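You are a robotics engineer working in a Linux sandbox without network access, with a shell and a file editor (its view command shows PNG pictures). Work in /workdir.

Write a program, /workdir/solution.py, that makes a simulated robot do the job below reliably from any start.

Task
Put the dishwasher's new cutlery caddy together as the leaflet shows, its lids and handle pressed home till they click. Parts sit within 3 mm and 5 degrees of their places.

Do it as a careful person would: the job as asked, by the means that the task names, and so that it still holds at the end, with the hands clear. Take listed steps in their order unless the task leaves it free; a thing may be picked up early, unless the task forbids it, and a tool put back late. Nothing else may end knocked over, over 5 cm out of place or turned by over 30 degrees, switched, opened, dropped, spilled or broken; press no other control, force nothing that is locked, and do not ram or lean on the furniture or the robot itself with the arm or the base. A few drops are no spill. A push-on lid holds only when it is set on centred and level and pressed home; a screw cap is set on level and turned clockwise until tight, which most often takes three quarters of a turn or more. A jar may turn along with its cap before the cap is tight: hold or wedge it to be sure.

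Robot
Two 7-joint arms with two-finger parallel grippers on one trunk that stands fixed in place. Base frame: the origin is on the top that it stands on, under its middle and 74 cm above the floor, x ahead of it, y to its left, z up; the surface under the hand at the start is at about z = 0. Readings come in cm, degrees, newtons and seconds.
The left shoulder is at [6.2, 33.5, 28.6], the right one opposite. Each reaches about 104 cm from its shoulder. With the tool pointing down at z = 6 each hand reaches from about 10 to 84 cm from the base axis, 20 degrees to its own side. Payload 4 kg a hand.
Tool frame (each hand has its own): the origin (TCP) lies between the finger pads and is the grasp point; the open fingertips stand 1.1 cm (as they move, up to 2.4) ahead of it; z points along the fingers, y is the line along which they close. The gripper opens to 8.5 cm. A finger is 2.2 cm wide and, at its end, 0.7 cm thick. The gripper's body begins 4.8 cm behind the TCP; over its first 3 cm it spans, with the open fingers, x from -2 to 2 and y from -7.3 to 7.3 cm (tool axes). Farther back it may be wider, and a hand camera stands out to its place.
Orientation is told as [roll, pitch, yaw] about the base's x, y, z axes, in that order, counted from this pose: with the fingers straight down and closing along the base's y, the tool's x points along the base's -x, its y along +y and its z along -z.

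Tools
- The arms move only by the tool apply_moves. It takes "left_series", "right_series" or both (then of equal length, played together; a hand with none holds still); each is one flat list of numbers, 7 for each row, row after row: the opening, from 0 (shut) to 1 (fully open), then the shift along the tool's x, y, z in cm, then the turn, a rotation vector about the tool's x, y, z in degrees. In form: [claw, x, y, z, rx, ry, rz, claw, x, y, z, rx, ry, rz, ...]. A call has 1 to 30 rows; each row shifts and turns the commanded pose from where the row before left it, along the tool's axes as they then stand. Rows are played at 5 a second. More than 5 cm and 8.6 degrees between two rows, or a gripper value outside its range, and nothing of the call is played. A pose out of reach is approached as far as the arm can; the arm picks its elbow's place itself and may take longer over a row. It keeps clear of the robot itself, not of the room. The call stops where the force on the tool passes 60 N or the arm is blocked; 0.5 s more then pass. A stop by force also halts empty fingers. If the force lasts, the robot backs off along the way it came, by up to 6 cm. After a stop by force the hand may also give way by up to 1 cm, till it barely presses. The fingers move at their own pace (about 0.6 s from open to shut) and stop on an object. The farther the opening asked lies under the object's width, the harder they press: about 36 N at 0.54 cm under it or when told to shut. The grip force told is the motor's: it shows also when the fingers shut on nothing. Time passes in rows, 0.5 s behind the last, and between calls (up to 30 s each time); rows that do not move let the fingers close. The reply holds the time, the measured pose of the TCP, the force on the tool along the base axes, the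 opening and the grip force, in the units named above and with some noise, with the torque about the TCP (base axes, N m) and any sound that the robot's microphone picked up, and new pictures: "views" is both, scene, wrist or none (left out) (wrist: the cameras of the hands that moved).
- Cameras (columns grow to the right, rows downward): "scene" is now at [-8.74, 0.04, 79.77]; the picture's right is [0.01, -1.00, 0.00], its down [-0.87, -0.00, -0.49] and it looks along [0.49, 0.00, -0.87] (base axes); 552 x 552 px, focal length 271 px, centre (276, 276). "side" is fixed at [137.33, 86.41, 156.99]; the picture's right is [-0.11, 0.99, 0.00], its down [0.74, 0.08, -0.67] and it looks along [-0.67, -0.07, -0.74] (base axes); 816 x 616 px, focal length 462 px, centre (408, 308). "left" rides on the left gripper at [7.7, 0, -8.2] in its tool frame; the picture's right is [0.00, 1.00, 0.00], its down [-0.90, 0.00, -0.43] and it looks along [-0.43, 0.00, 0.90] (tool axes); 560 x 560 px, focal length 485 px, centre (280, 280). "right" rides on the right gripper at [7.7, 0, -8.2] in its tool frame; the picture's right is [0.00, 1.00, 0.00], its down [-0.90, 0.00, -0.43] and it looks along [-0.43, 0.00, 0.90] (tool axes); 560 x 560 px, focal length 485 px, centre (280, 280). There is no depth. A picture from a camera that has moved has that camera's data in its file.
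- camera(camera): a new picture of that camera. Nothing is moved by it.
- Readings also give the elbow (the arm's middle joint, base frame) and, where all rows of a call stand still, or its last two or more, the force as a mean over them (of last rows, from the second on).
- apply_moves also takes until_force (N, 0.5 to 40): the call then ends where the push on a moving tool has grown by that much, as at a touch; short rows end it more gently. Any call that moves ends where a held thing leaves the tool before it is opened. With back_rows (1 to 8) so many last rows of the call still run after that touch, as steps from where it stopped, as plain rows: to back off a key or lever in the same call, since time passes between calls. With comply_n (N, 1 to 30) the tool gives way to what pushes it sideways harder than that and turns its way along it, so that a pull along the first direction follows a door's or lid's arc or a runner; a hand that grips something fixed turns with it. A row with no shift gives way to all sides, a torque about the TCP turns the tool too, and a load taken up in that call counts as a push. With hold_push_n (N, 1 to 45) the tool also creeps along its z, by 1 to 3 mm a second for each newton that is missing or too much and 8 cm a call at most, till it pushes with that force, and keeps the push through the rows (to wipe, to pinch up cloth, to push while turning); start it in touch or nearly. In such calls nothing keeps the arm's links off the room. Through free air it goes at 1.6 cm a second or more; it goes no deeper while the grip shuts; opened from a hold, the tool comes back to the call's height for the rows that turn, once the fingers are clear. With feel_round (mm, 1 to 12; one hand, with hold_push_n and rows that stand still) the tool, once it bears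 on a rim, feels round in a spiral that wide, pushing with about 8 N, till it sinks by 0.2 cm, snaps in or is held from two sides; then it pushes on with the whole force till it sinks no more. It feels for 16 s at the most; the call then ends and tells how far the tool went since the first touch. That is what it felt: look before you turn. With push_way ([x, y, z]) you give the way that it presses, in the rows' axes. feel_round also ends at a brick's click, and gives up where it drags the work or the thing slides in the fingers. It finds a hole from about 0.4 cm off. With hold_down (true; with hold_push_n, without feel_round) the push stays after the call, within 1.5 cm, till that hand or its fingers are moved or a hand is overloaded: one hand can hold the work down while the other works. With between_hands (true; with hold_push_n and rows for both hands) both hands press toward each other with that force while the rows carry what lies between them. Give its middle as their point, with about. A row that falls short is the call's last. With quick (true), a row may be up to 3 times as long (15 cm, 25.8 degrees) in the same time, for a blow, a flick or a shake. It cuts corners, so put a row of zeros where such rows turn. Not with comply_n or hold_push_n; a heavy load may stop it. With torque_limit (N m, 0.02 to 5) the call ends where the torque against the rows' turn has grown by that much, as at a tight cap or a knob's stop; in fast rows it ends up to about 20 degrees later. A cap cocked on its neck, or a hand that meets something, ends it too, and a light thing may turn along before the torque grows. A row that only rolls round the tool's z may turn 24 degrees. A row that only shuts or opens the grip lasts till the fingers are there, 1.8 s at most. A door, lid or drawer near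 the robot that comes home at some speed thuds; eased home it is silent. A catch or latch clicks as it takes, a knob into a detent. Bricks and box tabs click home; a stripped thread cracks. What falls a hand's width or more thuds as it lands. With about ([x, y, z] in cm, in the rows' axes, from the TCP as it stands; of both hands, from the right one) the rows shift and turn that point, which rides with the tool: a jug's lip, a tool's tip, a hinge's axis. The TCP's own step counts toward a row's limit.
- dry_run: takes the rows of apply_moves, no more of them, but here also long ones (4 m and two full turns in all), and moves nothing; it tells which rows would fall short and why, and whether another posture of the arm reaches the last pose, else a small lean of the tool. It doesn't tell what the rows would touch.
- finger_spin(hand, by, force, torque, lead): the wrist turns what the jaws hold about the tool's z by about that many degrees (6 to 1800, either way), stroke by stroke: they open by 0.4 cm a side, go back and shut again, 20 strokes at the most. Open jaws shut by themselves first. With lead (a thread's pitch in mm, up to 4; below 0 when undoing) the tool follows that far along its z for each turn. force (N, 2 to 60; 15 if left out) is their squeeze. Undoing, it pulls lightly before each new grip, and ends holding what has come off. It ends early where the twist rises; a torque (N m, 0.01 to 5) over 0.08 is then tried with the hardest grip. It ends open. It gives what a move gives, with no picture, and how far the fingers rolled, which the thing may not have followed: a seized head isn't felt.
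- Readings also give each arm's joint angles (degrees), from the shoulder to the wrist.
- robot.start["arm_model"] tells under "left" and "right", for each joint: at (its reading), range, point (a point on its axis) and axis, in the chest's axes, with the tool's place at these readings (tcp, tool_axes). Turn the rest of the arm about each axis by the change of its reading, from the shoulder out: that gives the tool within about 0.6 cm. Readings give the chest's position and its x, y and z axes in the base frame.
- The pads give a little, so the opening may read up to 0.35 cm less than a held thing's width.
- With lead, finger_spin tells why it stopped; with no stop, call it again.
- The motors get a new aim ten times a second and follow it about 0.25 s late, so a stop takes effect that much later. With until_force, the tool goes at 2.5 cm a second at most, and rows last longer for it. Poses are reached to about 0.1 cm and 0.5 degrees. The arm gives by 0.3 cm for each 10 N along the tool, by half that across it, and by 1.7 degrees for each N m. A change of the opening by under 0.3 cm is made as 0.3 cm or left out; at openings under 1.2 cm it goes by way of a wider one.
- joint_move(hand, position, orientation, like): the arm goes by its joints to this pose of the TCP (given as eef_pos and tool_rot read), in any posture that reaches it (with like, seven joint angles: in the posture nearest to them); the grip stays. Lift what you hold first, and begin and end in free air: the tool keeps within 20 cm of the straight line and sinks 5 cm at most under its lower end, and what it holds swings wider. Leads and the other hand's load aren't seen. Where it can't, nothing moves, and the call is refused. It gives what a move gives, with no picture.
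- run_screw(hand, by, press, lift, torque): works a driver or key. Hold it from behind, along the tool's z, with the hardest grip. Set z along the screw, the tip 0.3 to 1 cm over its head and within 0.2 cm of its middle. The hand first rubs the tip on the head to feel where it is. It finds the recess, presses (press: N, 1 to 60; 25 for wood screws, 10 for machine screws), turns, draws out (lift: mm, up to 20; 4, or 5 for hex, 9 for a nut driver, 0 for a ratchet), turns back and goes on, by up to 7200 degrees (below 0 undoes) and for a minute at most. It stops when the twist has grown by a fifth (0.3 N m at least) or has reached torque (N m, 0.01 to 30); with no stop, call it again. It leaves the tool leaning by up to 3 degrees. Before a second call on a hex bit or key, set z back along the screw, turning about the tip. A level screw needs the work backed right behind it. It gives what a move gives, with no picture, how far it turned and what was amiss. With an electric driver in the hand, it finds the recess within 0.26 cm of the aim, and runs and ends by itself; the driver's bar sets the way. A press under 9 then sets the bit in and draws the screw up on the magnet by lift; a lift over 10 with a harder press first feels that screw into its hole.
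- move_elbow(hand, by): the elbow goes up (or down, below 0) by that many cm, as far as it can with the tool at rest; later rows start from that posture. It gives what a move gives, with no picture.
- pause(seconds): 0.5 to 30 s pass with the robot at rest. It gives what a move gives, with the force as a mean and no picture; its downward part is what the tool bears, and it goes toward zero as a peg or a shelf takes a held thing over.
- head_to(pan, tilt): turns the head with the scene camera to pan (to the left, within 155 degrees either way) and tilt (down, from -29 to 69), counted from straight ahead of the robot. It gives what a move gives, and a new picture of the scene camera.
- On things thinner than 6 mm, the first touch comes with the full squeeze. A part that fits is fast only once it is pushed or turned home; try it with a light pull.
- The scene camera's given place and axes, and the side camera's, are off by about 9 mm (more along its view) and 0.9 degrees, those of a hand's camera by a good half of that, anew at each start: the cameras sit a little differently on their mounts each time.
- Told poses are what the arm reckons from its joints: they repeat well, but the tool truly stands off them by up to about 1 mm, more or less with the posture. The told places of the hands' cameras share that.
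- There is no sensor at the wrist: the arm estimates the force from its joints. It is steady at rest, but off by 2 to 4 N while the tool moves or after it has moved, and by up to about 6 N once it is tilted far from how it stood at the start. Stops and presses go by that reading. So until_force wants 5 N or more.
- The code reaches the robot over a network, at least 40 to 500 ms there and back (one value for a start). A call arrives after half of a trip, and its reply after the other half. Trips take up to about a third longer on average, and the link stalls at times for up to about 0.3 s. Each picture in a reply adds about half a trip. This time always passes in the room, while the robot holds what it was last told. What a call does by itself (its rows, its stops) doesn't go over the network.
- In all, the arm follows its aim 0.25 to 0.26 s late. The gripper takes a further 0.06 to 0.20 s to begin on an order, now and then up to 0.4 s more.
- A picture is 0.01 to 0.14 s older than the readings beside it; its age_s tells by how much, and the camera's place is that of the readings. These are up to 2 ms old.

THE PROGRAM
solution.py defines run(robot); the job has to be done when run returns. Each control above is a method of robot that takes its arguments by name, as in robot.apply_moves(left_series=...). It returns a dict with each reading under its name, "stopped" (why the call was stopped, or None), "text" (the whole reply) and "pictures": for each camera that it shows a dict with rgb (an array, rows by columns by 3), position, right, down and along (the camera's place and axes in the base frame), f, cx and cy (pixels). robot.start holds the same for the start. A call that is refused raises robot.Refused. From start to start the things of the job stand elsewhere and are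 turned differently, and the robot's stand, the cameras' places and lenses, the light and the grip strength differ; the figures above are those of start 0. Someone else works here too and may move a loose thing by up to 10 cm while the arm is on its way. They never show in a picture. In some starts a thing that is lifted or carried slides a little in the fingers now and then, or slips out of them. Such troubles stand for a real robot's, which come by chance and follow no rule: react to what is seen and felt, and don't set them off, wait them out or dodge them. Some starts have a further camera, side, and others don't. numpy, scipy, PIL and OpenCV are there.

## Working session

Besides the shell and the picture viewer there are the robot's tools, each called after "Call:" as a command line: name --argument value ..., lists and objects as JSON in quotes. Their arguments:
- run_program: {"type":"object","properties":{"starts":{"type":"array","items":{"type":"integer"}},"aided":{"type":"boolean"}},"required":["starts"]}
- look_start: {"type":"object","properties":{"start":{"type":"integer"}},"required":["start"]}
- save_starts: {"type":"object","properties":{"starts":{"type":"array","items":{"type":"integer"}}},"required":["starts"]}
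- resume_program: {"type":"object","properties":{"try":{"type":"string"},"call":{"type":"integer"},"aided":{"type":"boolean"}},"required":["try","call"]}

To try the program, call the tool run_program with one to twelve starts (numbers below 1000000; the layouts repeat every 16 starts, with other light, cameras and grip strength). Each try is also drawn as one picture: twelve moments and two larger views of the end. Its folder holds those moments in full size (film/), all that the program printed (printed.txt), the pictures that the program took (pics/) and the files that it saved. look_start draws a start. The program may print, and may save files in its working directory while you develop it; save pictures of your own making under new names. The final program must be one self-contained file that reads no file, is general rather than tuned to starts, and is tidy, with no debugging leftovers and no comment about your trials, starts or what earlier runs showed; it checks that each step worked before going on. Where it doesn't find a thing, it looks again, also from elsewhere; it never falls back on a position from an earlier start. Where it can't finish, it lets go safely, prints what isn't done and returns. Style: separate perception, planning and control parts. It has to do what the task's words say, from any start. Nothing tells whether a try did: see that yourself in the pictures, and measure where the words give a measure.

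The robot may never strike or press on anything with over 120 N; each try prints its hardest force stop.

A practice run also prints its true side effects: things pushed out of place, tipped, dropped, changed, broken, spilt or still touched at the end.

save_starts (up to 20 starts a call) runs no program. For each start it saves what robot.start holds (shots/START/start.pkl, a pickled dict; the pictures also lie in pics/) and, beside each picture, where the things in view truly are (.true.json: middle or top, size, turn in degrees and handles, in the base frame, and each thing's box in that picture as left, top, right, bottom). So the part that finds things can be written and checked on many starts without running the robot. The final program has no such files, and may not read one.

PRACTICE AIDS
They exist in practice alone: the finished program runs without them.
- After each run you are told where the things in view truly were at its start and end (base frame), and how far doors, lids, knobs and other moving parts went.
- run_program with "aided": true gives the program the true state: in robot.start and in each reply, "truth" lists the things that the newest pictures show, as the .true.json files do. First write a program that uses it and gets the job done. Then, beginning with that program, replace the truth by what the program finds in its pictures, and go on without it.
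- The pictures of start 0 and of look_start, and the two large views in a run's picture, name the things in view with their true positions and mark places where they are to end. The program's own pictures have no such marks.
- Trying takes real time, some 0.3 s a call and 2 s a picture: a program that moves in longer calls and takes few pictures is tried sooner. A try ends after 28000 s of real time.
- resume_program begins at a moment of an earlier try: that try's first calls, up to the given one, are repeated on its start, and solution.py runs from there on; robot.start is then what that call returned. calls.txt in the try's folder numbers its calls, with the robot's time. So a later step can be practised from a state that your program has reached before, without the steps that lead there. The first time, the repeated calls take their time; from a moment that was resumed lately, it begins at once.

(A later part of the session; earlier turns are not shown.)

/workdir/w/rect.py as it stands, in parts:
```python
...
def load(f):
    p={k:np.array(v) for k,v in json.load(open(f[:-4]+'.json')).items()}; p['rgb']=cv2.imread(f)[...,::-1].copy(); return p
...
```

```bash
cd /workdir; cat src/c_perception.py; cat w/dev.py; cat w/lib1.py
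```

```text
# ----------------------------------------------------------------------------------------------
# Perception: measuring in pictures
# ----------------------------------------------------------------------------------------------

class View:
    """A picture, where it was taken from and the boxes known to stand in the way."""

    def __init__(self, picture, mount=np.eye(4), screens=()):
        self.rgb = picture["rgb"].astype(np.float32)
        self.focal = float(picture["f"])
        self.centre = np.array([picture["cx"], picture["cy"]], float) - 0.5
        self.told = frame(picture["position"])
        axes = np.column_stack([picture["right"], picture["down"], picture["along"]])
        self.told[:3, :3] = Rotation.from_matrix(axes).as_matrix()
        self.pose = self.told @ mount
        self.screens = list(screens)
        self._channels = {}

    def channel(self, colour):
        if colour not in self._channels:
            self._channels[colour] = self.rgb @ np.array(colour, np.float32)
        return self._channels[colour]

    def pixels(self, points, pose=None):
        seen = place(inverse(self.pose if pose is None else pose), points)
        return self.centre + self.focal * seen[..., :2] / np.maximum(seen[..., 2:], 0.1)

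    def on_plane(self, pixels, height):
        """Where the rays through these pixels meet a level plane."""
        flat = (np.asarray(pixels, float) - self.centre) / self.focal
        rays = np.concatenate([flat, np.ones_like(flat[..., :1])], -1) @ self.pose[:3, :3].T
        return self.pose[:3, 3] + rays * (height - self.pose[2, 3]) / np.minimum(rays[..., 2:], -0.05)

    def shows(self, points, screens=(), border=3):
        """Whether each point is in the picture and not hidden."""
        pixels = self.pixels(points)
        shown = ((pixels > border) & (pixels < np.array(self.rgb.shape[1::-1]) - 1 - border)).all(-1)
        for box in [*self.screens, *screens]:
            shown &= ~box.hides(self.pose[:3, 3], points)
        return shown

    def sample(self, image, pixels):
        pixels = pixels.astype(np.float32)
        return cv2.remap(image, pixels[..., 0], pixels[..., 1], cv2.INTER_LINEAR, borderMode=cv2.BORDER_REPLICATE)


@dataclass
class Sighting:
    """A fitted pose, the share of the visible outline that lies on edges, and how much was visible."""
    pose: np.ndarray
    support: float
    points: int


def visible_outline(view, shape, pose, screens):
    """The outline points that a view shows: in the part's frame, as pixels, and their inward normals."""
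    rows = shape.outline.rows
    to_eye = place(inverse(pose), view.pose[:3, 3]) - rows[:, :3]
    to_eye /= np.linalg.norm(to_eye, axis=1, keepdims=True)
    rows = rows[((to_eye * rows[:, 9:12]).sum(1) > 0) & ((to_eye * rows[:, 12:15]).sum(1) <= 0)]
    rows = rows[view.shows(place(pose, rows[:, :3]), [*screens, *(box.moved(pose) for box in shape.screens)])]
    pixels, ahead, inside = (view.pixels(place(pose, rows[:, :3] + step))
                             for step in (0, 0.01 * rows[:, 3:6], 0.01 * rows[:, 6:9]))
    normals = (ahead - pixels) @ [[0, 1], [-1, 0]]
    normals /= np.linalg.norm(normals, axis=1, keepdims=True) + 1e-12
    normals *= np.sign(((inside - pixels) * normals).sum(1, keepdims=True))
    return rows[:, :3], pixels, normals


def find_edges(view, colour, pixels, normals, reach):
    """The offset along each normal to the best rising edge within reach, and how clear that edge is."""
    if not len(pixels):
        return np.zeros(0), np.zeros(0)
    step, pad = 0.25, 10
    offsets = np.arange(-round(reach / step) - pad, round(reach / step) + pad + 1) * step
    line = pixels[:, None] + offsets[None, :, None] * normals[:, None]
    along = (normals @ [[0, 1], [-1, 0]])[:, None]
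    profile = np.mean([view.sample(view.channel(colour), line + k * along) for k in (-1.5, -0.5, 0.5, 1.5)], 0)
    slope = ndimage.gaussian_filter1d(profile, 0.7 / step, axis=1, order=1) / step
    before, middle, after = (slope[:, pad + k:slope.shape[1] - pad + k] for k in (-1, 0, 1))
    offsets = offsets[pad:-pad]
    merit = np.where((middle >= before) & (middle > after), middle, 0) * np.exp(-(offsets / reach) ** 2)
    best = np.arange(len(pixels)), merit.argmax(1)
    bend = np.minimum(before[best] - 2 * middle[best] + after[best], -1e-6)
    offset = offsets[best[1]] + step * np.clip((before[best] - after[best]) / (2 * bend), -1, 1)
    strength = np.where(merit[best] > 0, middle[best], 0)
    return offset, strength ** 2 / (strength ** 2 + 3.0 ** 2)


def fit_pose(shape, views, guess, spread, screens=(), reach=6.0, start=None):
    """Fits a part's outline to the edges in some views.

    spread tells how far the pose may lie from the guess, along and about the part's own axes.
    """
    spread = np.append(spread, 0.3)
    state = np.zeros(7)     # shift, turn, and the pixels by which the part's colour bleeds outward
    if start is not None:
        state[:6] = np.concatenate([place(inverse(guess), start[:3, 3]), turn_between(guess, start)])
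    nudges = np.diag([1e-3] * 3 + [1e-2] * 3 + [1e-2])

    def pose_of(values):
        return guess @ frame(values[:3], values[3:6])

    def matches(radius):
        found = []
        for view in views:
            points, pixels, normals = visible_outline(view, shape, pose_of(state), screens)
            offset, clarity = find_edges(view, shape.colour, pixels, normals, radius)
            found.append((view, points, pixels + offset[:, None] * normals, normals, clarity))
        return found

    def misses(values, found):
        pose = pose_of(values)
        return np.concatenate([((view.pixels(place(pose, points)) - edges) * normals).sum(1) - values[6]
                               for view, points, edges, normals, _ in found])

    for radius in np.geomspace(reach, 1.75, max(2, round(2.2 * np.log2(reach)))):
        found = matches(radius)
        clarity = np.concatenate([match[4] for match in found])
        scale = max(0.45, radius / 4)
        for _ in range(4):
            miss = misses(state, found)
            slopes = np.column_stack([(misses(state + n, found) - miss) / n.sum() for n in nudges])
            weight = clarity / (1 + (miss / scale) ** 2) / (2.0 * scale) ** 2
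            state -= np.linalg.solve(slopes.T @ (weight[:, None] * slopes) + np.diag(spread ** -2.0),
                                     slopes.T @ (weight * miss) + state / spread ** 2)
    found = matches(2.5)
    agree = np.concatenate([match[4] for match in found]) * np.exp(-(misses(state, found) / 1.2) ** 2)
    return Sighting(pose_of(state), float(agree.sum() / max(len(agree), 12)), len(agree))


def scan_plane(view, shape, height, middle, radius, headings, cell=0.12, count=1, screens=()):
    """The likeliest upright poses of a part whose top face lies at this height, best first."""
    rows = shape.outline.rows
    rows = rows[(rows[:, 11] > 0.01) & (rows[:, 14] <= 0.01) & (rows[:, 2] > -0.5)]
    inward = rows[:, 6:8] / np.linalg.norm(rows[:, 6:8], axis=1, keepdims=True)
    size = int(np.linalg.norm(rows[:, :2], axis=1).max() / cell) + 2
    ticks = np.arange(-int(radius / cell) - size, int(radius / cell) + size + 1) * cell
    plane = np.stack([*np.meshgrid(middle[0] + ticks, middle[1] + ticks, indexing="ij"),
                      np.full((len(ticks),) * 2, height)], -1)
    blur = max(0.3, 0.4 * cell * view.focal / np.linalg.norm(view.pose[:3, 3] - [*middle[:2], height]))
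    flat = view.sample(cv2.GaussianBlur(view.channel(shape.colour), (0, 0), blur), view.pixels(plane))
    slope = np.stack([ndimage.gaussian_filter(flat, 0.8, order=order) for order in ((1, 0), (0, 1))], -1)
    slope /= np.linalg.norm(slope, axis=-1, keepdims=True) + 6.0
    slope[~view.shows(plane, screens, border=1)] = 0
    best = np.full((len(ticks) - 2 * size,) * 2, -1.0)
    turned = np.zeros_like(best)
    for angle in headings:
        turn = frame(turn=(0, 0, angle))[:2, :2]
        spots = np.round(rows[:, :2] @ turn.T / cell).astype(int) + size
        stencil = np.zeros((2 * size + 1, 2 * size + 1, 2), np.float32)
        np.add.at(stencil, tuple(spots.T), inward @ turn.T / len(rows))
        score = cv2.matchTemplate(slope, stencil, cv2.TM_CCORR)
        turned[score > best] = angle
        best = np.maximum(best, score)
    peaks = np.argwhere(best == ndimage.maximum_filter(best, int(2.0 / cell)))
    peaks = sorted(peaks, key=lambda peak: -best[tuple(peak)])[:count]
    return [frame(plane[i + size, j + size], (0, 0, turned[i, j])) for i, j in peaks]


def calibrate_camera(views, shell_poses):
    """How a hand camera sits on its mount, and the shell's pose, from the shell as seen from several sides."""
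    corners = np.array([(x, y, 0) for x in (-5.9, 5.9) for y in (-11.9, 0, 11.9)])
    seen = [view.pixels(place(pose, corners)) for view, pose in zip(views, shell_poses)]
    guess = level(shell_poses[0])
    spread = np.array([0.4] * 3 + [0.5] * 3 + [3, 3, 3, 0.05, 0.05, 3] + [0.03] * 3 * len(views))

    def misses(values):
        mount, shell = frame(values[:3], values[3:6]), guess @ frame(values[6:9], values[9:12])
        errors = [view.pixels(place(shell, corners), shifted(view.told, *sag) @ mount) - pixels
                  for view, pixels, sag in zip(views, seen, values[12:].reshape(-1, 3))]
        return np.concatenate([np.ravel(errors) / 0.15, values / spread])

    result = least_squares(misses, np.zeros(len(spread)), x_scale=spread)
    values = result.x
    misfit = float(np.sqrt(np.mean(result.fun ** 2)))
    return frame(values[:3], values[3:6]), level(guess @ frame(values[6:9], values[9:12])), misfit
import glob,pickle,json,sys,time
import numpy as np, cv2
np.set_printoptions(precision=3,suppress=True,linewidth=170)
exec(''.join(open(f).read() for f in sorted(glob.glob('/workdir/src/[a-y]_*.py'))))
def toolpose(r,h):
    T=frame(r[h+'_eef_pos']); T[:3,:3]=Rotation.from_euler('xyz',r[h+'_tool_rot'],degrees=True).as_matrix()@np.diag([-1.,1,-1]); return T
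def mkview(r,h,mount=np.eye(4)):
    T=toolpose(r,h); return View(r['pictures'][h],mount,[b.grown(.15).moved(T) for b in finger_boxes(r[h+'_opening'])])
def vec(T): return np.r_[T[:3,3],Rotation.from_matrix(T[:3,:3]).as_rotvec(degrees=True)]
def draw(view,items,screens=(),zoom=None,size=500,label=''):
    im=view.rgb.astype(np.uint8)[...,::-1]
    al=[visible_outline(view,s,p,screens) for s,p in items]
    px=np.vstack([a[1] for a in al]) if al else np.zeros((0,2))
    H=im.shape[0]
    if zoom is None and len(px): lo,hi=px.min(0),px.max(0); c=(lo+hi)/2; w=max((hi-lo).max()*1.15,60)
    elif zoom is None or zoom=='all': c=np.array(im.shape[1::-1])/2; w=im.shape[1]
    else: c=np.array(zoom[:2]); w=zoom[2]
    k=size/w*(-1 if H==560 else 1); M=np.array([[k,0,size/2-k*c[0]],[0,k,size/2-k*c[1]]])
    o=cv2.warpAffine(np.ascontiguousarray(im),M,(size,size),flags=cv2.INTER_CUBIC)
    for (s,p),(pts,pix,n) in zip(items,al):
        off,cl=find_edges(view,s.colour,pix,n,2.5)
        for q,e,c_ in zip(pix,off,cl):
            q=q@M[:,:2].T+M[:,2]; cv2.circle(o,tuple(np.round(q*16).astype(int)),16,(0,255,0) if abs(e)<1 and c_>.4 else (255,0,255),-1,cv2.LINE_AA,4)
    cv2.putText(o,label,(3,14),0,0.45,(0,255,255),1)
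    return o
def sheet(ims,cols,out='/workdir/w/a.png'):
    ims=list(ims)
    while len(ims)%cols: ims.append(np.zeros_like(ims[0]))
    cv2.imwrite(out,np.vstack([np.hstack(ims[i:i+cols]) for i in range(0,len(ims),cols)]))
def mkview(r,h,mount=np.eye(4)):
    p=dict(r['pictures'][h]); R=np.column_stack([p['right'],p['down'],p['along']])@CAMERA_IN_TOOL[:3,:3].T
    p['position']=np.array(r[h+'_eef_pos'])+R@CAMERA_IN_TOOL[:3,3]
    T=toolpose(r,h); return View(p,mount,[b.grown(.15).moved(T) for b in finger_boxes(r[h+'_opening'])])
def profile_edges(view,colour,pose,a,b,side,thr=.25):
    """edges along the line a->b (part frame), averaged over +-side"""
    a,b,side=map(lambda x:np.array(x,float),(a,b,side)); n=int(np.linalg.norm(b-a)/.004); t=np.linspace(0,1,n)
    P=a+t[None,:,None]*(b-a)+np.linspace(-1,1,9)[:,None,None]*side
    pr=view.sample(view.channel(colour),view.pixels(place(pose,P))).mean(0); g=ndimage.gaussian_filter1d(pr,6,order=1)
    k=[i for i in range(1,n-1) if abs(g[i])>thr*abs(g).max() and abs(g[i])>=abs(g[i-1]) and abs(g[i])>abs(g[i+1])]
    ax=np.argmax(abs(b-a)); return ' '.join(f"{(a+t[i]*(b-a))[ax]:.3f}{'^' if g[i]>0 else 'v'}" for i in k)
def rectview(view,pose,eu,ev,ur,vr,size=500,gam=1,grid=.5):
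    k=size/(ur[1]-ur[0]); u,v=np.meshgrid(ur[0]+np.arange(size)/k,vr[1]-np.arange(int((vr[1]-vr[0])*k))/k)
    q=view.pixels(place(pose,u[...,None]*np.array(eu)+v[...,None]*np.array(ev))).astype(np.float32)
    im=cv2.remap(view.rgb,q[...,0],q[...,1],cv2.INTER_CUBIC).clip(0,255); im=(255*(im/255)**gam).astype(np.uint8)[...,::-1].copy(); ov=im.copy()
    for a in np.arange(np.ceil(ur[0]/grid)*grid,ur[1],grid):
        x=int(round((a-ur[0])*k)); cv2.line(ov,(x,0),(x,9999),(0,255,255),1); [cv2.putText(i,f'{a:g}',(x+2,12),0,.35,(255,255,0),1) for i in (im,ov)]
    for a in np.arange(np.ceil(vr[0]/grid)*grid,vr[1],grid):
        y=int(round((vr[1]-a)*k)); cv2.line(ov,(0,y),(9999,y),(0,255,255),1); [cv2.putText(i,f'{a:g}',(2,y-2),0,.35,(255,255,0),1) for i in (im,ov)]
    return cv2.addWeighted(im,.75,ov,.25,0)
import numpy as np, pickle, re
from scipy.spatial.transform import Rotation as Rot
DOWN=np.diag([-1.,1.,-1.])
def tool(p,yaw=0,pitch=0,roll=0):
    T=np.eye(4); T[:3,:3]=Rot.from_euler('xyz',[roll,pitch,yaw],degrees=True).as_matrix()@DOWN; T[:3,3]=p; return T
class Slip(Exception): pass
class Short(Exception): pass
class Arm:
    def __init__(s,robot,name):
        s.r=robot; s.n=name; s.g=1.0; s.take(robot.start); s.log=[]
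    def take(s,r):
        s.last=r; a=r[s.n+'_tool_rot']; s.T=tool(r[s.n+'_eef_pos'],a[2],a[1],a[0]); s.p=s.T[:3,3]
    def rows(s,Ts,step,astep=8):
        out=[]; C=s.T
        for T in Ts:
            rv=Rot.from_matrix(C[:3,:3].T@T[:3,:3]).as_rotvec(degrees=True); d=T[:3,3]-C[:3,3]
            n=int(max(1,np.ceil(np.linalg.norm(d)/step),np.ceil(np.linalg.norm(rv)/astep))); Rc=C[:3,:3]
            for i in range(n):
                out.append([s.g,*(Rc.T@d/n),*(rv/n)]); Rc=Rc@Rot.from_rotvec(rv/n,degrees=True).as_matrix()
            C=T
        return out
    def play(s,rows,views='none',**kw):
        while rows:
            c,rows=rows[:30],rows[30:]
            r=s.r.apply_moves(**{s.n+'_series':[float(x) for row in c for x in row]},views=views if not rows else 'none',**kw)
            s.take(r)
            if r['stopped'] and 'left the tool' in r['stopped']: raise Slip(r['stopped'])
            if r['stopped']: break
        return r
    def go(s,*Ts,g=None,step=4,**kw):
        if g is not None: s.g=g
        r=s.play(s.rows(Ts,step),**kw)
        if not r['stopped'] and np.linalg.norm(s.p-Ts[-1][:3,3])>1: raise Short(str(s.extra()))
        return r
    def settle(s,T,**kw):
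        return s.go(T,**kw)
    def grip(s,g,**kw):
        s.g=g; return s.play([[g,0,0,0,0,0,0]],**kw)
    def reach(s,*Ts):
        r=s.r.dry_run(**{s.n+'_series':[float(x) for row in s.rows(Ts,100,170) for x in row]}); return s.n+' hand would fall short' not in r
    def extra(s):
        return {k:v for k,v in s.last.items() if not k.startswith(('left_','right_','chest','head','t','pict','stopped')) and 'joints allow' not in k}
    def show(s,tag=''):
        r=s.last;h=s.n
        print('   ',tag,r['t'],r[h+'_eef_pos'],r[h+'_tool_rot'],'F',r[h+'_force'],r[h+'_opening'],r[h+'_gripper_force'],(r['stopped'] or '')[:60],s.extra())
```

View /workdir/start0/pics/000_scene.png

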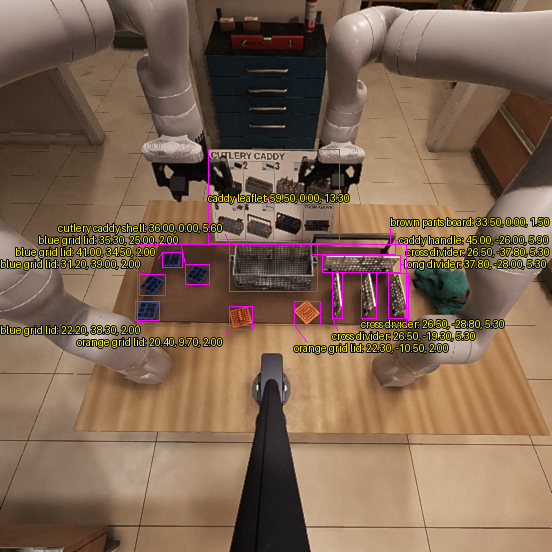

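```bash
cd /workdir; ls runs/005_start0 runs/005_start0/* | head -60; cat runs/005_start0/printed.txt | head -80; ls shots/3 shots/3/pics; cat shots/3/pics/*scene.true.json | head -60; cat w/t1.py w/t2.py
```

```text
runs/005_start0/calls.txt
runs/005_start0/film.png
runs/005_start0/printed.txt
runs/005_start0/solution.py

runs/005_start0:
calls.txt
film
film.png
pics
printed.txt
solution.py

runs/005_start0/film:
00_0s.png
01_11s.png
02_24s.png
03_30s.png
04_42s.png
05_53s.png
06_66s.png
07_80s.png
08_92s.png
09_98s.png
10_110s.png
11_118s.png

runs/005_start0/pics:
000_left.json
000_left.png
000_right.json
000_right.png
000_scene.json
000_scene.png
000_side.json
000_side.png
009_right.json
009_right.png
025_right.json
025_right.png
042_right.json
042_right.png
058_right.json
058_right.png
076_left.json
076_left.png
long [ 37.9 -28.    8.9]
    grasp 12.8 rel [-0.    0.02  3.65] tilt 0 yaw -0.4 0.41
    lifted 14.7 rel [-0.02  0.04  3.61] tilt 0 yaw 0.0 0.41
    carried 17.4 rel [-0.02  0.01  3.64] tilt 0 yaw 0.0 0.41
    over 18.9 rel [-0.    0.01  3.61] tilt 0 yaw 0.0 0.41
    touch 23.7 [35.98, 0.02, 9.34] [-0.4, 0.0, -90.0] F [-0.1, 0.9, 0.3] 0.41 32.5 stopped in row 20 (right hand): the force on the tool change {}
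    in 23.7 rel [-0.02  0.05  3.64] tilt 0 yaw 0.0 0.41
    released 24.9 rel [-0.01 -0.05  3.64] tilt 0 yaw 0.0 2.58
cross [ 26.5 -19.4   8.9]
    grasp 33.5 rel [-0.    0.01  3.61] tilt 0 yaw -0.2 0.41
    lifted 35.4 rel [-0.03  0.01  4.19] tilt 0 yaw -0.1 0.41
    carried 37.9 rel [-0.03 -0.07  4.17] tilt 0 yaw -0.1 0.41
    over 39.4 rel [-0.05 -0.06  4.46] tilt 0 yaw 0.4 0.41
    touch 42.2 [36.04, 5.93, 14.64] [-0.1, 0.0, 180.0] F [1.4, -0.6, 0.5] 0.41 32.1 stopped in row 11 (right hand): the force on the tool change {}
    in 42.2 rel [-0.04 -0.06  4.44] tilt 0 yaw 0.0 0.41
    released 43.2 rel [-0.02 -0.07  4.44] tilt 0 yaw 0.0 2.58
cross [ 26.5 -28.9   8.9]
    grasp 55.1 rel [-0.01 -0.04  3.59] tilt 0 yaw -0.2 0.41
    lifted 56.9 rel [ 0.01 -0.01  3.51] tilt 0 yaw 0.1 0.41
    carried 60.4 rel [-0.02 -0.04  3.55] tilt 0 yaw -0.3 0.41
    over 61.9 rel [ 0.   -0.06  3.5 ] tilt 0 yaw -0.3 0.41
    touch 65.1 [36.03, 0.04, 13.77] [0.1, 0.0, -179.8] F [0.7, 0.0, -0.2] 0.41 32.3 stopped in row 13 (right hand): the force on the tool change {}
    in 65.1 rel [-0.03 -0.07  3.57] tilt 0 yaw -0.2 0.41
    released 66.2 rel [-0.04  0.03  3.57] tilt 0 yaw 0.3 2.58
cross [ 26.5 -37.9   8.9]
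    grasp 77.5 rel [ 0.09 -0.02  3.5 ] tilt 0 yaw -0.1 0.41
    lifted 79.5 rel [0.07 0.03 3.52] tilt 0 yaw -0.1 0.41
    carried 82.6 rel [0.04 0.04 3.52] tilt 0 yaw 0.4 0.41
    over 84.2 rel [0.11 0.02 3.55] tilt 0 yaw -0.1 0.41
    touch 87.3 [36.03, -5.9, 12.94] [-0.1, -0.1, -179.9] F [0.5, 0.1, -0.4] 0.41 32.3  {}
    in 87.3 rel [0.08 0.01 3.54] tilt 0 yaw -0.1 0.41
    released 88.3 rel [ 0.09 -6.    2.75] tilt 1 yaw -0.1 2.58
blue [31.2 39.   4.3]
    grasp 101.5 rel [-0.08  0.03  2.31] tilt 0 yaw 0.1 0.48
    lifted 103.3 rel [-0.07  0.04  2.37] tilt 0 yaw -0.3 0.48
    carried 106.8 rel [-0.08 -0.01  2.35] tilt 2 yaw -1.1 0.51
    over 108.4 rel [-0.16 -0.    2.28] tilt 5 yaw -1.1 0.51
    touch 109.8 [38.93, -3.07, 13.58] [-0.1, 0.0, 179.7] F [0.4, 2.9, 2.0] 0.51 33.4 stopped in row 4 (left hand): the force on the tool changed  {}
    in 109.8 rel [-0.13 -0.07  2.28] tilt 5 yaw -0.7 0.51
    press12 111.4 [38.98, -3.07, 13.56] [-0.1, -0.2, 179.7] F [-0.7, 5.5, 11.5] 0.51 33.4  {}
    press20 113.0 [39.02, -3.08, 13.49] [0.0, -0.2, 179.6] F [-1.5, 6.4, 19.1] 0.51 33.5  {}
    press30 114.5 [39.07, -3.08, 13.43] [0.0, -0.1, 179.6] F [-2.3, 8.7, 29.5] 0.51 33.1  {}
    pressed 114.5 rel [-0.17  0.02  2.23] tilt 7 yaw -0.6 0.51
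    released 116.3 rel [-0.09 -0.11  2.29] tilt 7 yaw -0.4 2.07
Traceback (most recent call last):
  File "solution.py", line 89, in run
    job(A,name,[c[0],c[1],t['foot_top_z'][0]+3.5],yaw,S+[*cell,12.5],y2,16,14.5,.25,1,home)
    ~~~^^^^^^^^^^^^^^^^^^^^^^^^^^^^^^^^^^^^^^^^^^^^^^^^^^^^^^^^^^^^^^^^^^^^^^^^^^^^^^^^^^^^
  File "solution.py", line 76, in job
    A.go(tool([A.p[0],A.p[1],22],A.last[A.n+'_tool_rot'][2]),g=g0); A.go(tool([A.p[0],A.p[1],24],home))
    ~~~~^^^^^^^^^^^^^^^^^^^^^^^^^^^^^^^^^^^^^^^^^^^^^^^^^^^^^^^^^^
  File "solution.py", line 33, in go
    if not r['stopped'] and np.linalg.norm(s.p-Ts[-1][:3,3])>1: raise Short(str(s.extra()))
                                                                ^^^^^^^^^^^^^^^^^^^^^^^^^^^
<run_path>.Short: {}
shots/3:
pics
start.pkl

shots/3/pics:
000_left.json
000_left.png
000_left.true.json
000_right.json
000_right.png
000_right.true.json
000_scene.json
000_scene.png
000_scene.true.json
000_side.json
000_side.png
000_side.true.json
{"time_s": 0.0, "things": [{"name": "long divider", "centre": [37.8, -38.0, 5.3], "size": [23.0, 0.4, 9.1], "yaw": -90.0, "tilt": 2, "foot_top_z": [0.8, 9.9], "box": [313, 202, 377, 227]}, {"name": "cross divider", "centre": [26.5, -38.8, 5.3], "size": [0.4, 11.0, 9.1], "yaw": -90.0, "tilt": 2, "foot_top_z": [0.8, 9.9], "box": [347, 220, 365, 258]}, {"name": "cross divider", "centre": [26.5, -29.3, 5.3], "size": [0.4, 11.0, 9.1], "yaw": -90.0, "tilt": 2, "foot_top_z": [0.8, 9.9], "box": [324, 225, 338, 263]}, {"name": "cross divider", "centre": [26.5, -47.8, 5.3], "size": [0.4, 11.0, 9.1], "yaw": -90.0, "tilt": 2, "foot_top_z": [0.8, 9.9], "box": [369, 216, 386, 245]}, {"name": "blue grid lid", "centre": [32.7, 27.1, 2.0], "size": [5.8, 5.7, 2.3], "yaw": -17.0, "tilt": 0, "foot_top_z": [0.8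, 3.1], "box": [168, 255, 187, 271]}, {"name": "blue grid lid", "centre": [17.1, 30.7, 1.6], "size": [5.8, 5.7, 2.3], "yaw": -5.0, "tilt": 9, "foot_top_z": [0.0, 3.2], "box": [161, 296, 178, 314]}, {"name": "blue grid lid", "centre": [42.3, 28.8, 2.0], "size": [5.8, 5.7, 2.3], "yaw": 29.0, "tilt": 0, "foot_top_z": [0.8, 3.1], "box": [162, 233, 182, 251]}, {"name": "blue grid lid", "centre": [35.4, 15.2, 2.0], "size": [5.8, 5.7, 2.3], "yaw": -175.0, "tilt": 0, "foot_top_z": [0.8, 3.1], "box": [200, 242, 218, 259]}, {"name": "orange grid lid", "centre": [20.7, -4.8, 2.0], "size": [5.8, 5.7, 2.3], "yaw": 143.0, "tilt": 0, "foot_top_z": [0.8, 3.1], "box": [257, 266, 278, 286]}, {"name": "orange grid lid", "centre": [17.6, -22.4, 1.7], "size": [5.8, 5.7, 2.3], "yaw": 116.0, "tilt": 10, "foot_top_z": [-0.1, 3.5], "box": [306, 264, 328, 285]}, {"name": "caddy handle", "centre": [45.0, -36.0, 5.9], "size": [26.1, 1.6, 10.2], "yaw": -90.0, "tilt": 0, "foot_top_z": [0.8, 11.0], "box": [301, 185, 370, 209]}, {"name": "caddy leaflet", "centre": [59.5, -10.0, 13.3], "size": [42.0, 19.3, 26.5], "yaw": -90.0, "tilt": 0, "foot_top_z": [0.0, 26.5], "box": [195, 116, 316, 220]}, {"name": "cutlery caddy shell", "centre": [36.0, -10.0, 5.6], "size": [26.7, 11.8, 9.5], "yaw": -90.0, "tilt": 0, "foot_top_z": [0.8, 10.3], "box": [235, 205, 311, 257]}, {"name": "brown parts board", "centre": [33.5, -10.0, 1.5], "size": [82.0, 29.0, 3.0], "yaw": -90.0, "tilt": 0, "foot_top_z": [0.0, 3.0], "box": [167, 198, 379, 301]}]}exec(open('/workdir/w/dev.py').read())
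L=pickle.load(open('runs/007_start1/log.pkl','rb')); M={}
for h,idx,c,y in (('left',range(6),(36,0),0),('right',range(10,16),(34,1),5)):
    vs=[];ps=[]
    for i in idx:
        r=L[i][2]; v=mkview(r,h)
        ss=[fit_pose(SHELL,[v],scan_plane(v,SHELL,10.3+dz,c,3,y+np.arange(-3,3.1,1.),cell=.15)[0],[1,1,1,1,1,2],reach=4) for dz in (-1,-.5,0,.5,1)]
        s=max(ss,key=lambda s:s.support)
        print(i,vec(s.pose),[round(s.support,2) for s in ss],s.points); vs.append(v);ps.append(s.pose)
    m,S,e=calibrate_camera(vs,ps); print(vec(m),vec(S),e); M[h]=m
    for i in idx:
        s=fit_pose(SHELL,[mkview(L[i][2],h,m)],S,[1,1,1,.05,.05,2],reach=3); print('   ',vec(s.pose),round(s.support,2))
pickle.dump(M,open('w/mounts1.pkl','wb'))
exec(open('/workdir/w/dev.py').read())
L=pickle.load(open('runs/007_start1/log.pkl','rb')); M=pickle.load(open('w/mounts1.pkl','rb'))
V=[mkview(r,h,M[h]) for t,h,r in L]; ims=[]
for i in (21,22):
    g=scan_plane(V[i],HANDLE,11,(42,-24),12,np.arange(0,180,2.),cell=.2)[0]; s=fit_pose(HANDLE,V[i:i+1],g,[1,1,.1,2,.2,5]); print(vec(g),vec(s.pose),s.support)
s=fit_pose(HANDLE,V[21:24],s.pose,[1,1,1,3,.5,5]); print(vec(s.pose),s.support); H=s.pose; ims.append(draw(V[21],[(HANDLE,H)]))
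G=inverse(toolpose(L[24][2],'right'))@H
for i in (24,25,30):
    T=toolpose(L[i][2],'right'); s=fit_pose(HANDLE,[V[i]],T@G,[.1,.1,.5,.3,2,.5]); print(i,vec(inverse(T@G)@s.pose),s.support,s.points)
ims.append(draw(V[30],[(HANDLE,s.pose)]))
for i in (27,28,29):
    T=toolpose(L[i][2],'right'); s=fit_pose(HANDLE,[V[i]],T@G,[.3,.1,.5,.3,2,.5]); print(i,vec(inverse(T@G)@s.pose),s.support,s.points)
ims.append(draw(V[29],[(HANDLE,s.pose)]))
sheet(ims,3)
```

```bash
cd /workdir; cat w/logm.py w/mont.py w/crop.py; python3 -c "
import pickle
L=pickle.load(open('runs/007_start1/log.pkl','rb'))
for i,(t,h,r) in enumerate(L): print(i,t,h,r[h+'_eef_pos'],r[h+'_tool_rot'],r[h+'_opening'],list(r['pictures']))
print(L[0][2].keys()); print(L[0][2]['text'])
"
```

```text
import sys,pickle,cv2,numpy as np
# logm.py run cols size tag[:x,y,w[,gamma]] ...
L=pickle.load(open(sys.argv[1]+'/log.pkl','rb')); cols=int(sys.argv[2]); S=int(sys.argv[3]); ims=[]
if len(sys.argv)==4: print([(i,t,h[0]) for i,(t,h,r) in enumerate(L)]); sys.exit()
for a in sys.argv[4:]:
    t,_,b=a.partition(':'); b=[float(x) for x in b.split(',')] if b else [280,280,560]; x,y,w=b[:3]; g=b[3] if len(b)>3 else 1
    tag,h,r=L[int(t)]; im=r['pictures'][h]['rgb'][::-1,::-1,::-1].copy(); k=S/w
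    o=cv2.warpAffine(im,np.array([[k,0,S/2-k*x],[0,k,S/2-k*y]]),(S,S),flags=cv2.INTER_CUBIC); o=(255*(o/255.)**g).astype(np.uint8)
    cv2.putText(o,t+tag,(3,14),0,0.45,(0,255,255),1); ims.append(o)
while len(ims)%cols: ims.append(np.zeros_like(ims[0]))
cv2.imwrite('w/a.png',np.vstack([np.hstack(ims[i:i+cols]) for i in range(0,len(ims),cols)]))
import sys, cv2, numpy as np, glob
# usage: mont.py out cols scale files...
out=sys.argv[1]; cols=int(sys.argv[2]); sc=float(sys.argv[3]); fs=sys.argv[4:]
ims=[]
for f in fs:
    im=cv2.imread(f)
    if 'left' in f or 'right' in f: im=im[::-1,::-1].copy()
    im=cv2.resize(im,None,fx=sc,fy=sc,interpolation=cv2.INTER_CUBIC if sc>1 else cv2.INTER_AREA)
    cv2.putText(im,f.split('/')[-1][:-4],(3,14),0,0.5,(0,255,255),1)
    ims.append(im)
h=max(i.shape[0] for i in ims); w=max(i.shape[1] for i in ims)
ims=[cv2.copyMakeBorder(i,0,h-i.shape[0],0,w-i.shape[1],0) for i in ims]
while len(ims)%cols: ims.append(np.zeros_like(ims[0]))
cv2.imwrite(out,np.vstack([np.hstack(ims[i:i+cols]) for i in range(0,len(ims),cols)]))
import sys, cv2, numpy as np
# usage: crop.py out cols size  file:x,y,w ...   (coordinates in the upright picture; centre x,y and width w)
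out=sys.argv[1]; cols=int(sys.argv[2]); S=int(sys.argv[3]); ims=[]
for a in sys.argv[4:]:
    f,b=a.split(':'); b=[float(x) for x in b.split(',')]; x,y,w=b[:3]; g=b[3] if len(b)>3 else 1
    im=cv2.imread(f)
    if 'left' in f or 'right' in f: im=im[::-1,::-1].copy()
    k=S/w
    M=np.array([[k,0,S/2-k*x],[0,k,S/2-k*y]])
    o=cv2.warpAffine(im,M,(S,S),flags=cv2.INTER_CUBIC)
    o=(255*(o/255.)**g).astype(np.uint8)
    cv2.putText(o,f.split('/')[-1][:-4],(3,14),0,0.45,(0,255,255),1)
    ims.append(o)
while len(ims)%cols: ims.append(np.zeros_like(ims[0]))
cv2.imwrite(out,np.vstack([np.hstack(ims[i:i+cols]) for i in range(0,len(ims),cols)]))
0 calL0 left [39.23, 0.07, 29.61] [-0.1, 25.1, 0.0] 8.5 ['left']
1 calL1 left [29.32, -1.27, 28.67] [-0.2, -5.1, 9.9] 8.5 ['left']
2 calL2 left [36.03, 3.27, 29.6] [0.0, 24.7, 90.0] 8.5 ['left']
3 calL3 left [35.96, -8.42, 28.06] [-0.1, -9.7, 89.9] 8.5 ['left']
4 calL4 left [32.72, 0.03, 29.65] [-0.4, 25.0, -180.0] 8.5 ['left']
5 calL5 left [41.18, 0.01, 29.13] [-0.1, -0.1, 179.9] 8.5 ['left']
6 blueTop left [31.96, 37.85, 8.29] [-0.1, 24.9, 90.0] 8.5 ['left']
7 blueSide left [32.08, 30.28, 9.98] [0.2, -24.9, 90.2] 8.5 ['left']
8 orTop left [26.77, 7.62, 8.38] [-0.2, 25.2, 19.9] 8.5 ['left']
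9 orSide left [23.66, 6.11, 10.95] [0.0, 0.1, 90.3] 8.5 ['left']
10 calR0 right [39.26, 0.05, 29.65] [0.1, 25.2, -0.1] 8.5 ['right']
11 calR1 right [29.27, 1.13, 28.58] [0.0, -5.1, -9.8] 8.5 ['right']
12 calR2 right [36.07, -3.26, 29.66] [-0.3, 24.7, -90.0] 8.5 ['right']
13 calR3 right [35.98, 8.36, 28.02] [0.2, -9.7, -90.2] 8.5 ['right']
14 calR4 right [32.73, 0.05, 29.7] [0.0, 24.9, -179.8] 8.5 ['right']
15 calR5 right [41.22, 0.0, 29.12] [0.0, 0.0, -180.0] 8.5 ['right']
16 guides right [32.59, 0.0, 12.64] [0.2, 25.0, -179.9] 8.5 ['right']
17 guides2 right [31.29, -0.0, 14.41] [0.0, -9.7, -180.0] 8.5 ['right']
18 socket right [36.04, -15.39, 13.61] [-0.3, 24.9, -90.1] 8.5 ['right']
19 longTop right [37.8, -31.43, 14.28] [0.0, 24.7, -89.8] 8.5 ['right']
20 longTop2 right [37.78, -31.32, 27.15] [0.1, 25.1, -89.9] 8.5 ['right']
21 handleTop right [45.05, -29.28, 32.27] [0.1, 25.1, -89.9] 8.5 ['right']
22 handleTop2 right [41.72, -25.97, 32.19] [0.0, 25.0, 179.8] 8.5 ['right']
23 handlePre right [45.06, -25.99, 10.52] [-0.4, -0.3, -89.9] 4.29 ['right']
24 handleGrip right [45.06, -25.98, 10.52] [-0.4, -0.2, -89.9] 1.56 ['right']
25 handleOver right [36.02, 0.02, 23.88] [-0.2, 0.1, -90.0] 1.56 ['right']
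26 handleEnd left [35.97, 20.18, 24.61] [0.2, -35.3, -90.2] 8.5 ['left']
27 handleEnd2 left [32.33, 16.31, 24.03] [0.0, -30.2, -50.0] 8.5 ['left']
28 handleEnd3 left [28.72, 12.71, 32.0] [-0.1, -19.6, -49.8] 8.5 ['left']
29 handleHover left [28.71, 12.72, 32.0] [0.0, -19.6, -49.8] 8.5 ['left']
30 handleHover right [36.0, -0.03, 20.57] [-0.4, -0.2, -89.9] 1.56 ['right']
31 handleTouch left [28.71, 12.72, 32.0] [0.0, -19.6, -49.8] 8.5 ['left']
32 handlePressed left [28.7, 12.72, 32.02] [0.0, -19.6, -49.8] 8.5 ['left']
dict_keys(['stopped', 'text', 't', 'left_eef_pos', 'left_tool_rot', 'left_force', 'left_mean force', 'left_ft_torque', 'left_opening', 'left_gripper_force', 'left_joint angles', 'left_elbow', 'right_eef_pos', 'right_tool_rot', 'right_force', 'right_mean force', 'right_ft_torque', 'right_opening', 'right_gripper_force', 'right_joint angles', 'right_elbow', "left joints allow a turn about the tool's z of", 'chest position', 'chest axes', 'head pan, tilt', 'truth', 'pictures'])
t: 5.7
left_eef_pos: [39.23, 0.07, 29.61]
left_tool_rot: [-0.1, 25.1, 0.0]
left_force: [1.6, 1.0, 0.0]
left_mean force: [1.61, 1.09, 0.11]
left_ft_torque: [-0.19, 0.17, 0.08]
left_opening: 8.5
left_gripper_force: 0.0
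left_joint angles: [19.6, 41.8, -34.9, 59.3, 3.3, 101.2, 129.7]
left_elbow: [32.39, 24.29, 60.21]
right_eef_pos: [42.03, -34.93, 31.98]
right_tool_rot: [-0.1, -0.3, -29.9]
right_force: [-0.4, 0.1, -0.3]
right_mean force: [-0.37, 0.03, -0.3]
right_ft_torque: [-0.02, -0.18, 0.08]
right_opening: 8.5
right_gripper_force: 0.0
right_joint angles: [-30.7, 9.5, -32.6, 95.4, 5.5, 76.5, 147.4]
right_elbow: [11.41, -36.9, 70.1]
left joints allow a turn about the tool's z of: [80.0, -340.0]
chest position: [-0.01, 0.0, 28.58]
chest axes: [[1.0, 0.0, 0.0], [0.0, 1.0, 0.0], [0.0, 0.0, 1.0]]
head pan, tilt: [-2.8, 67.4]
```

```bash
cd /workdir; python3 w/logm.py runs/007_start1 3 480 0 6 9 16 23 24 30 27 29; python3 w/mont.py w/b.png 3 0.85 runs/005_start0/pics/009_right.png runs/005_start0/pics/025_right.png runs/005_start0/pics/076_left.png
```

```text
(no output)
```

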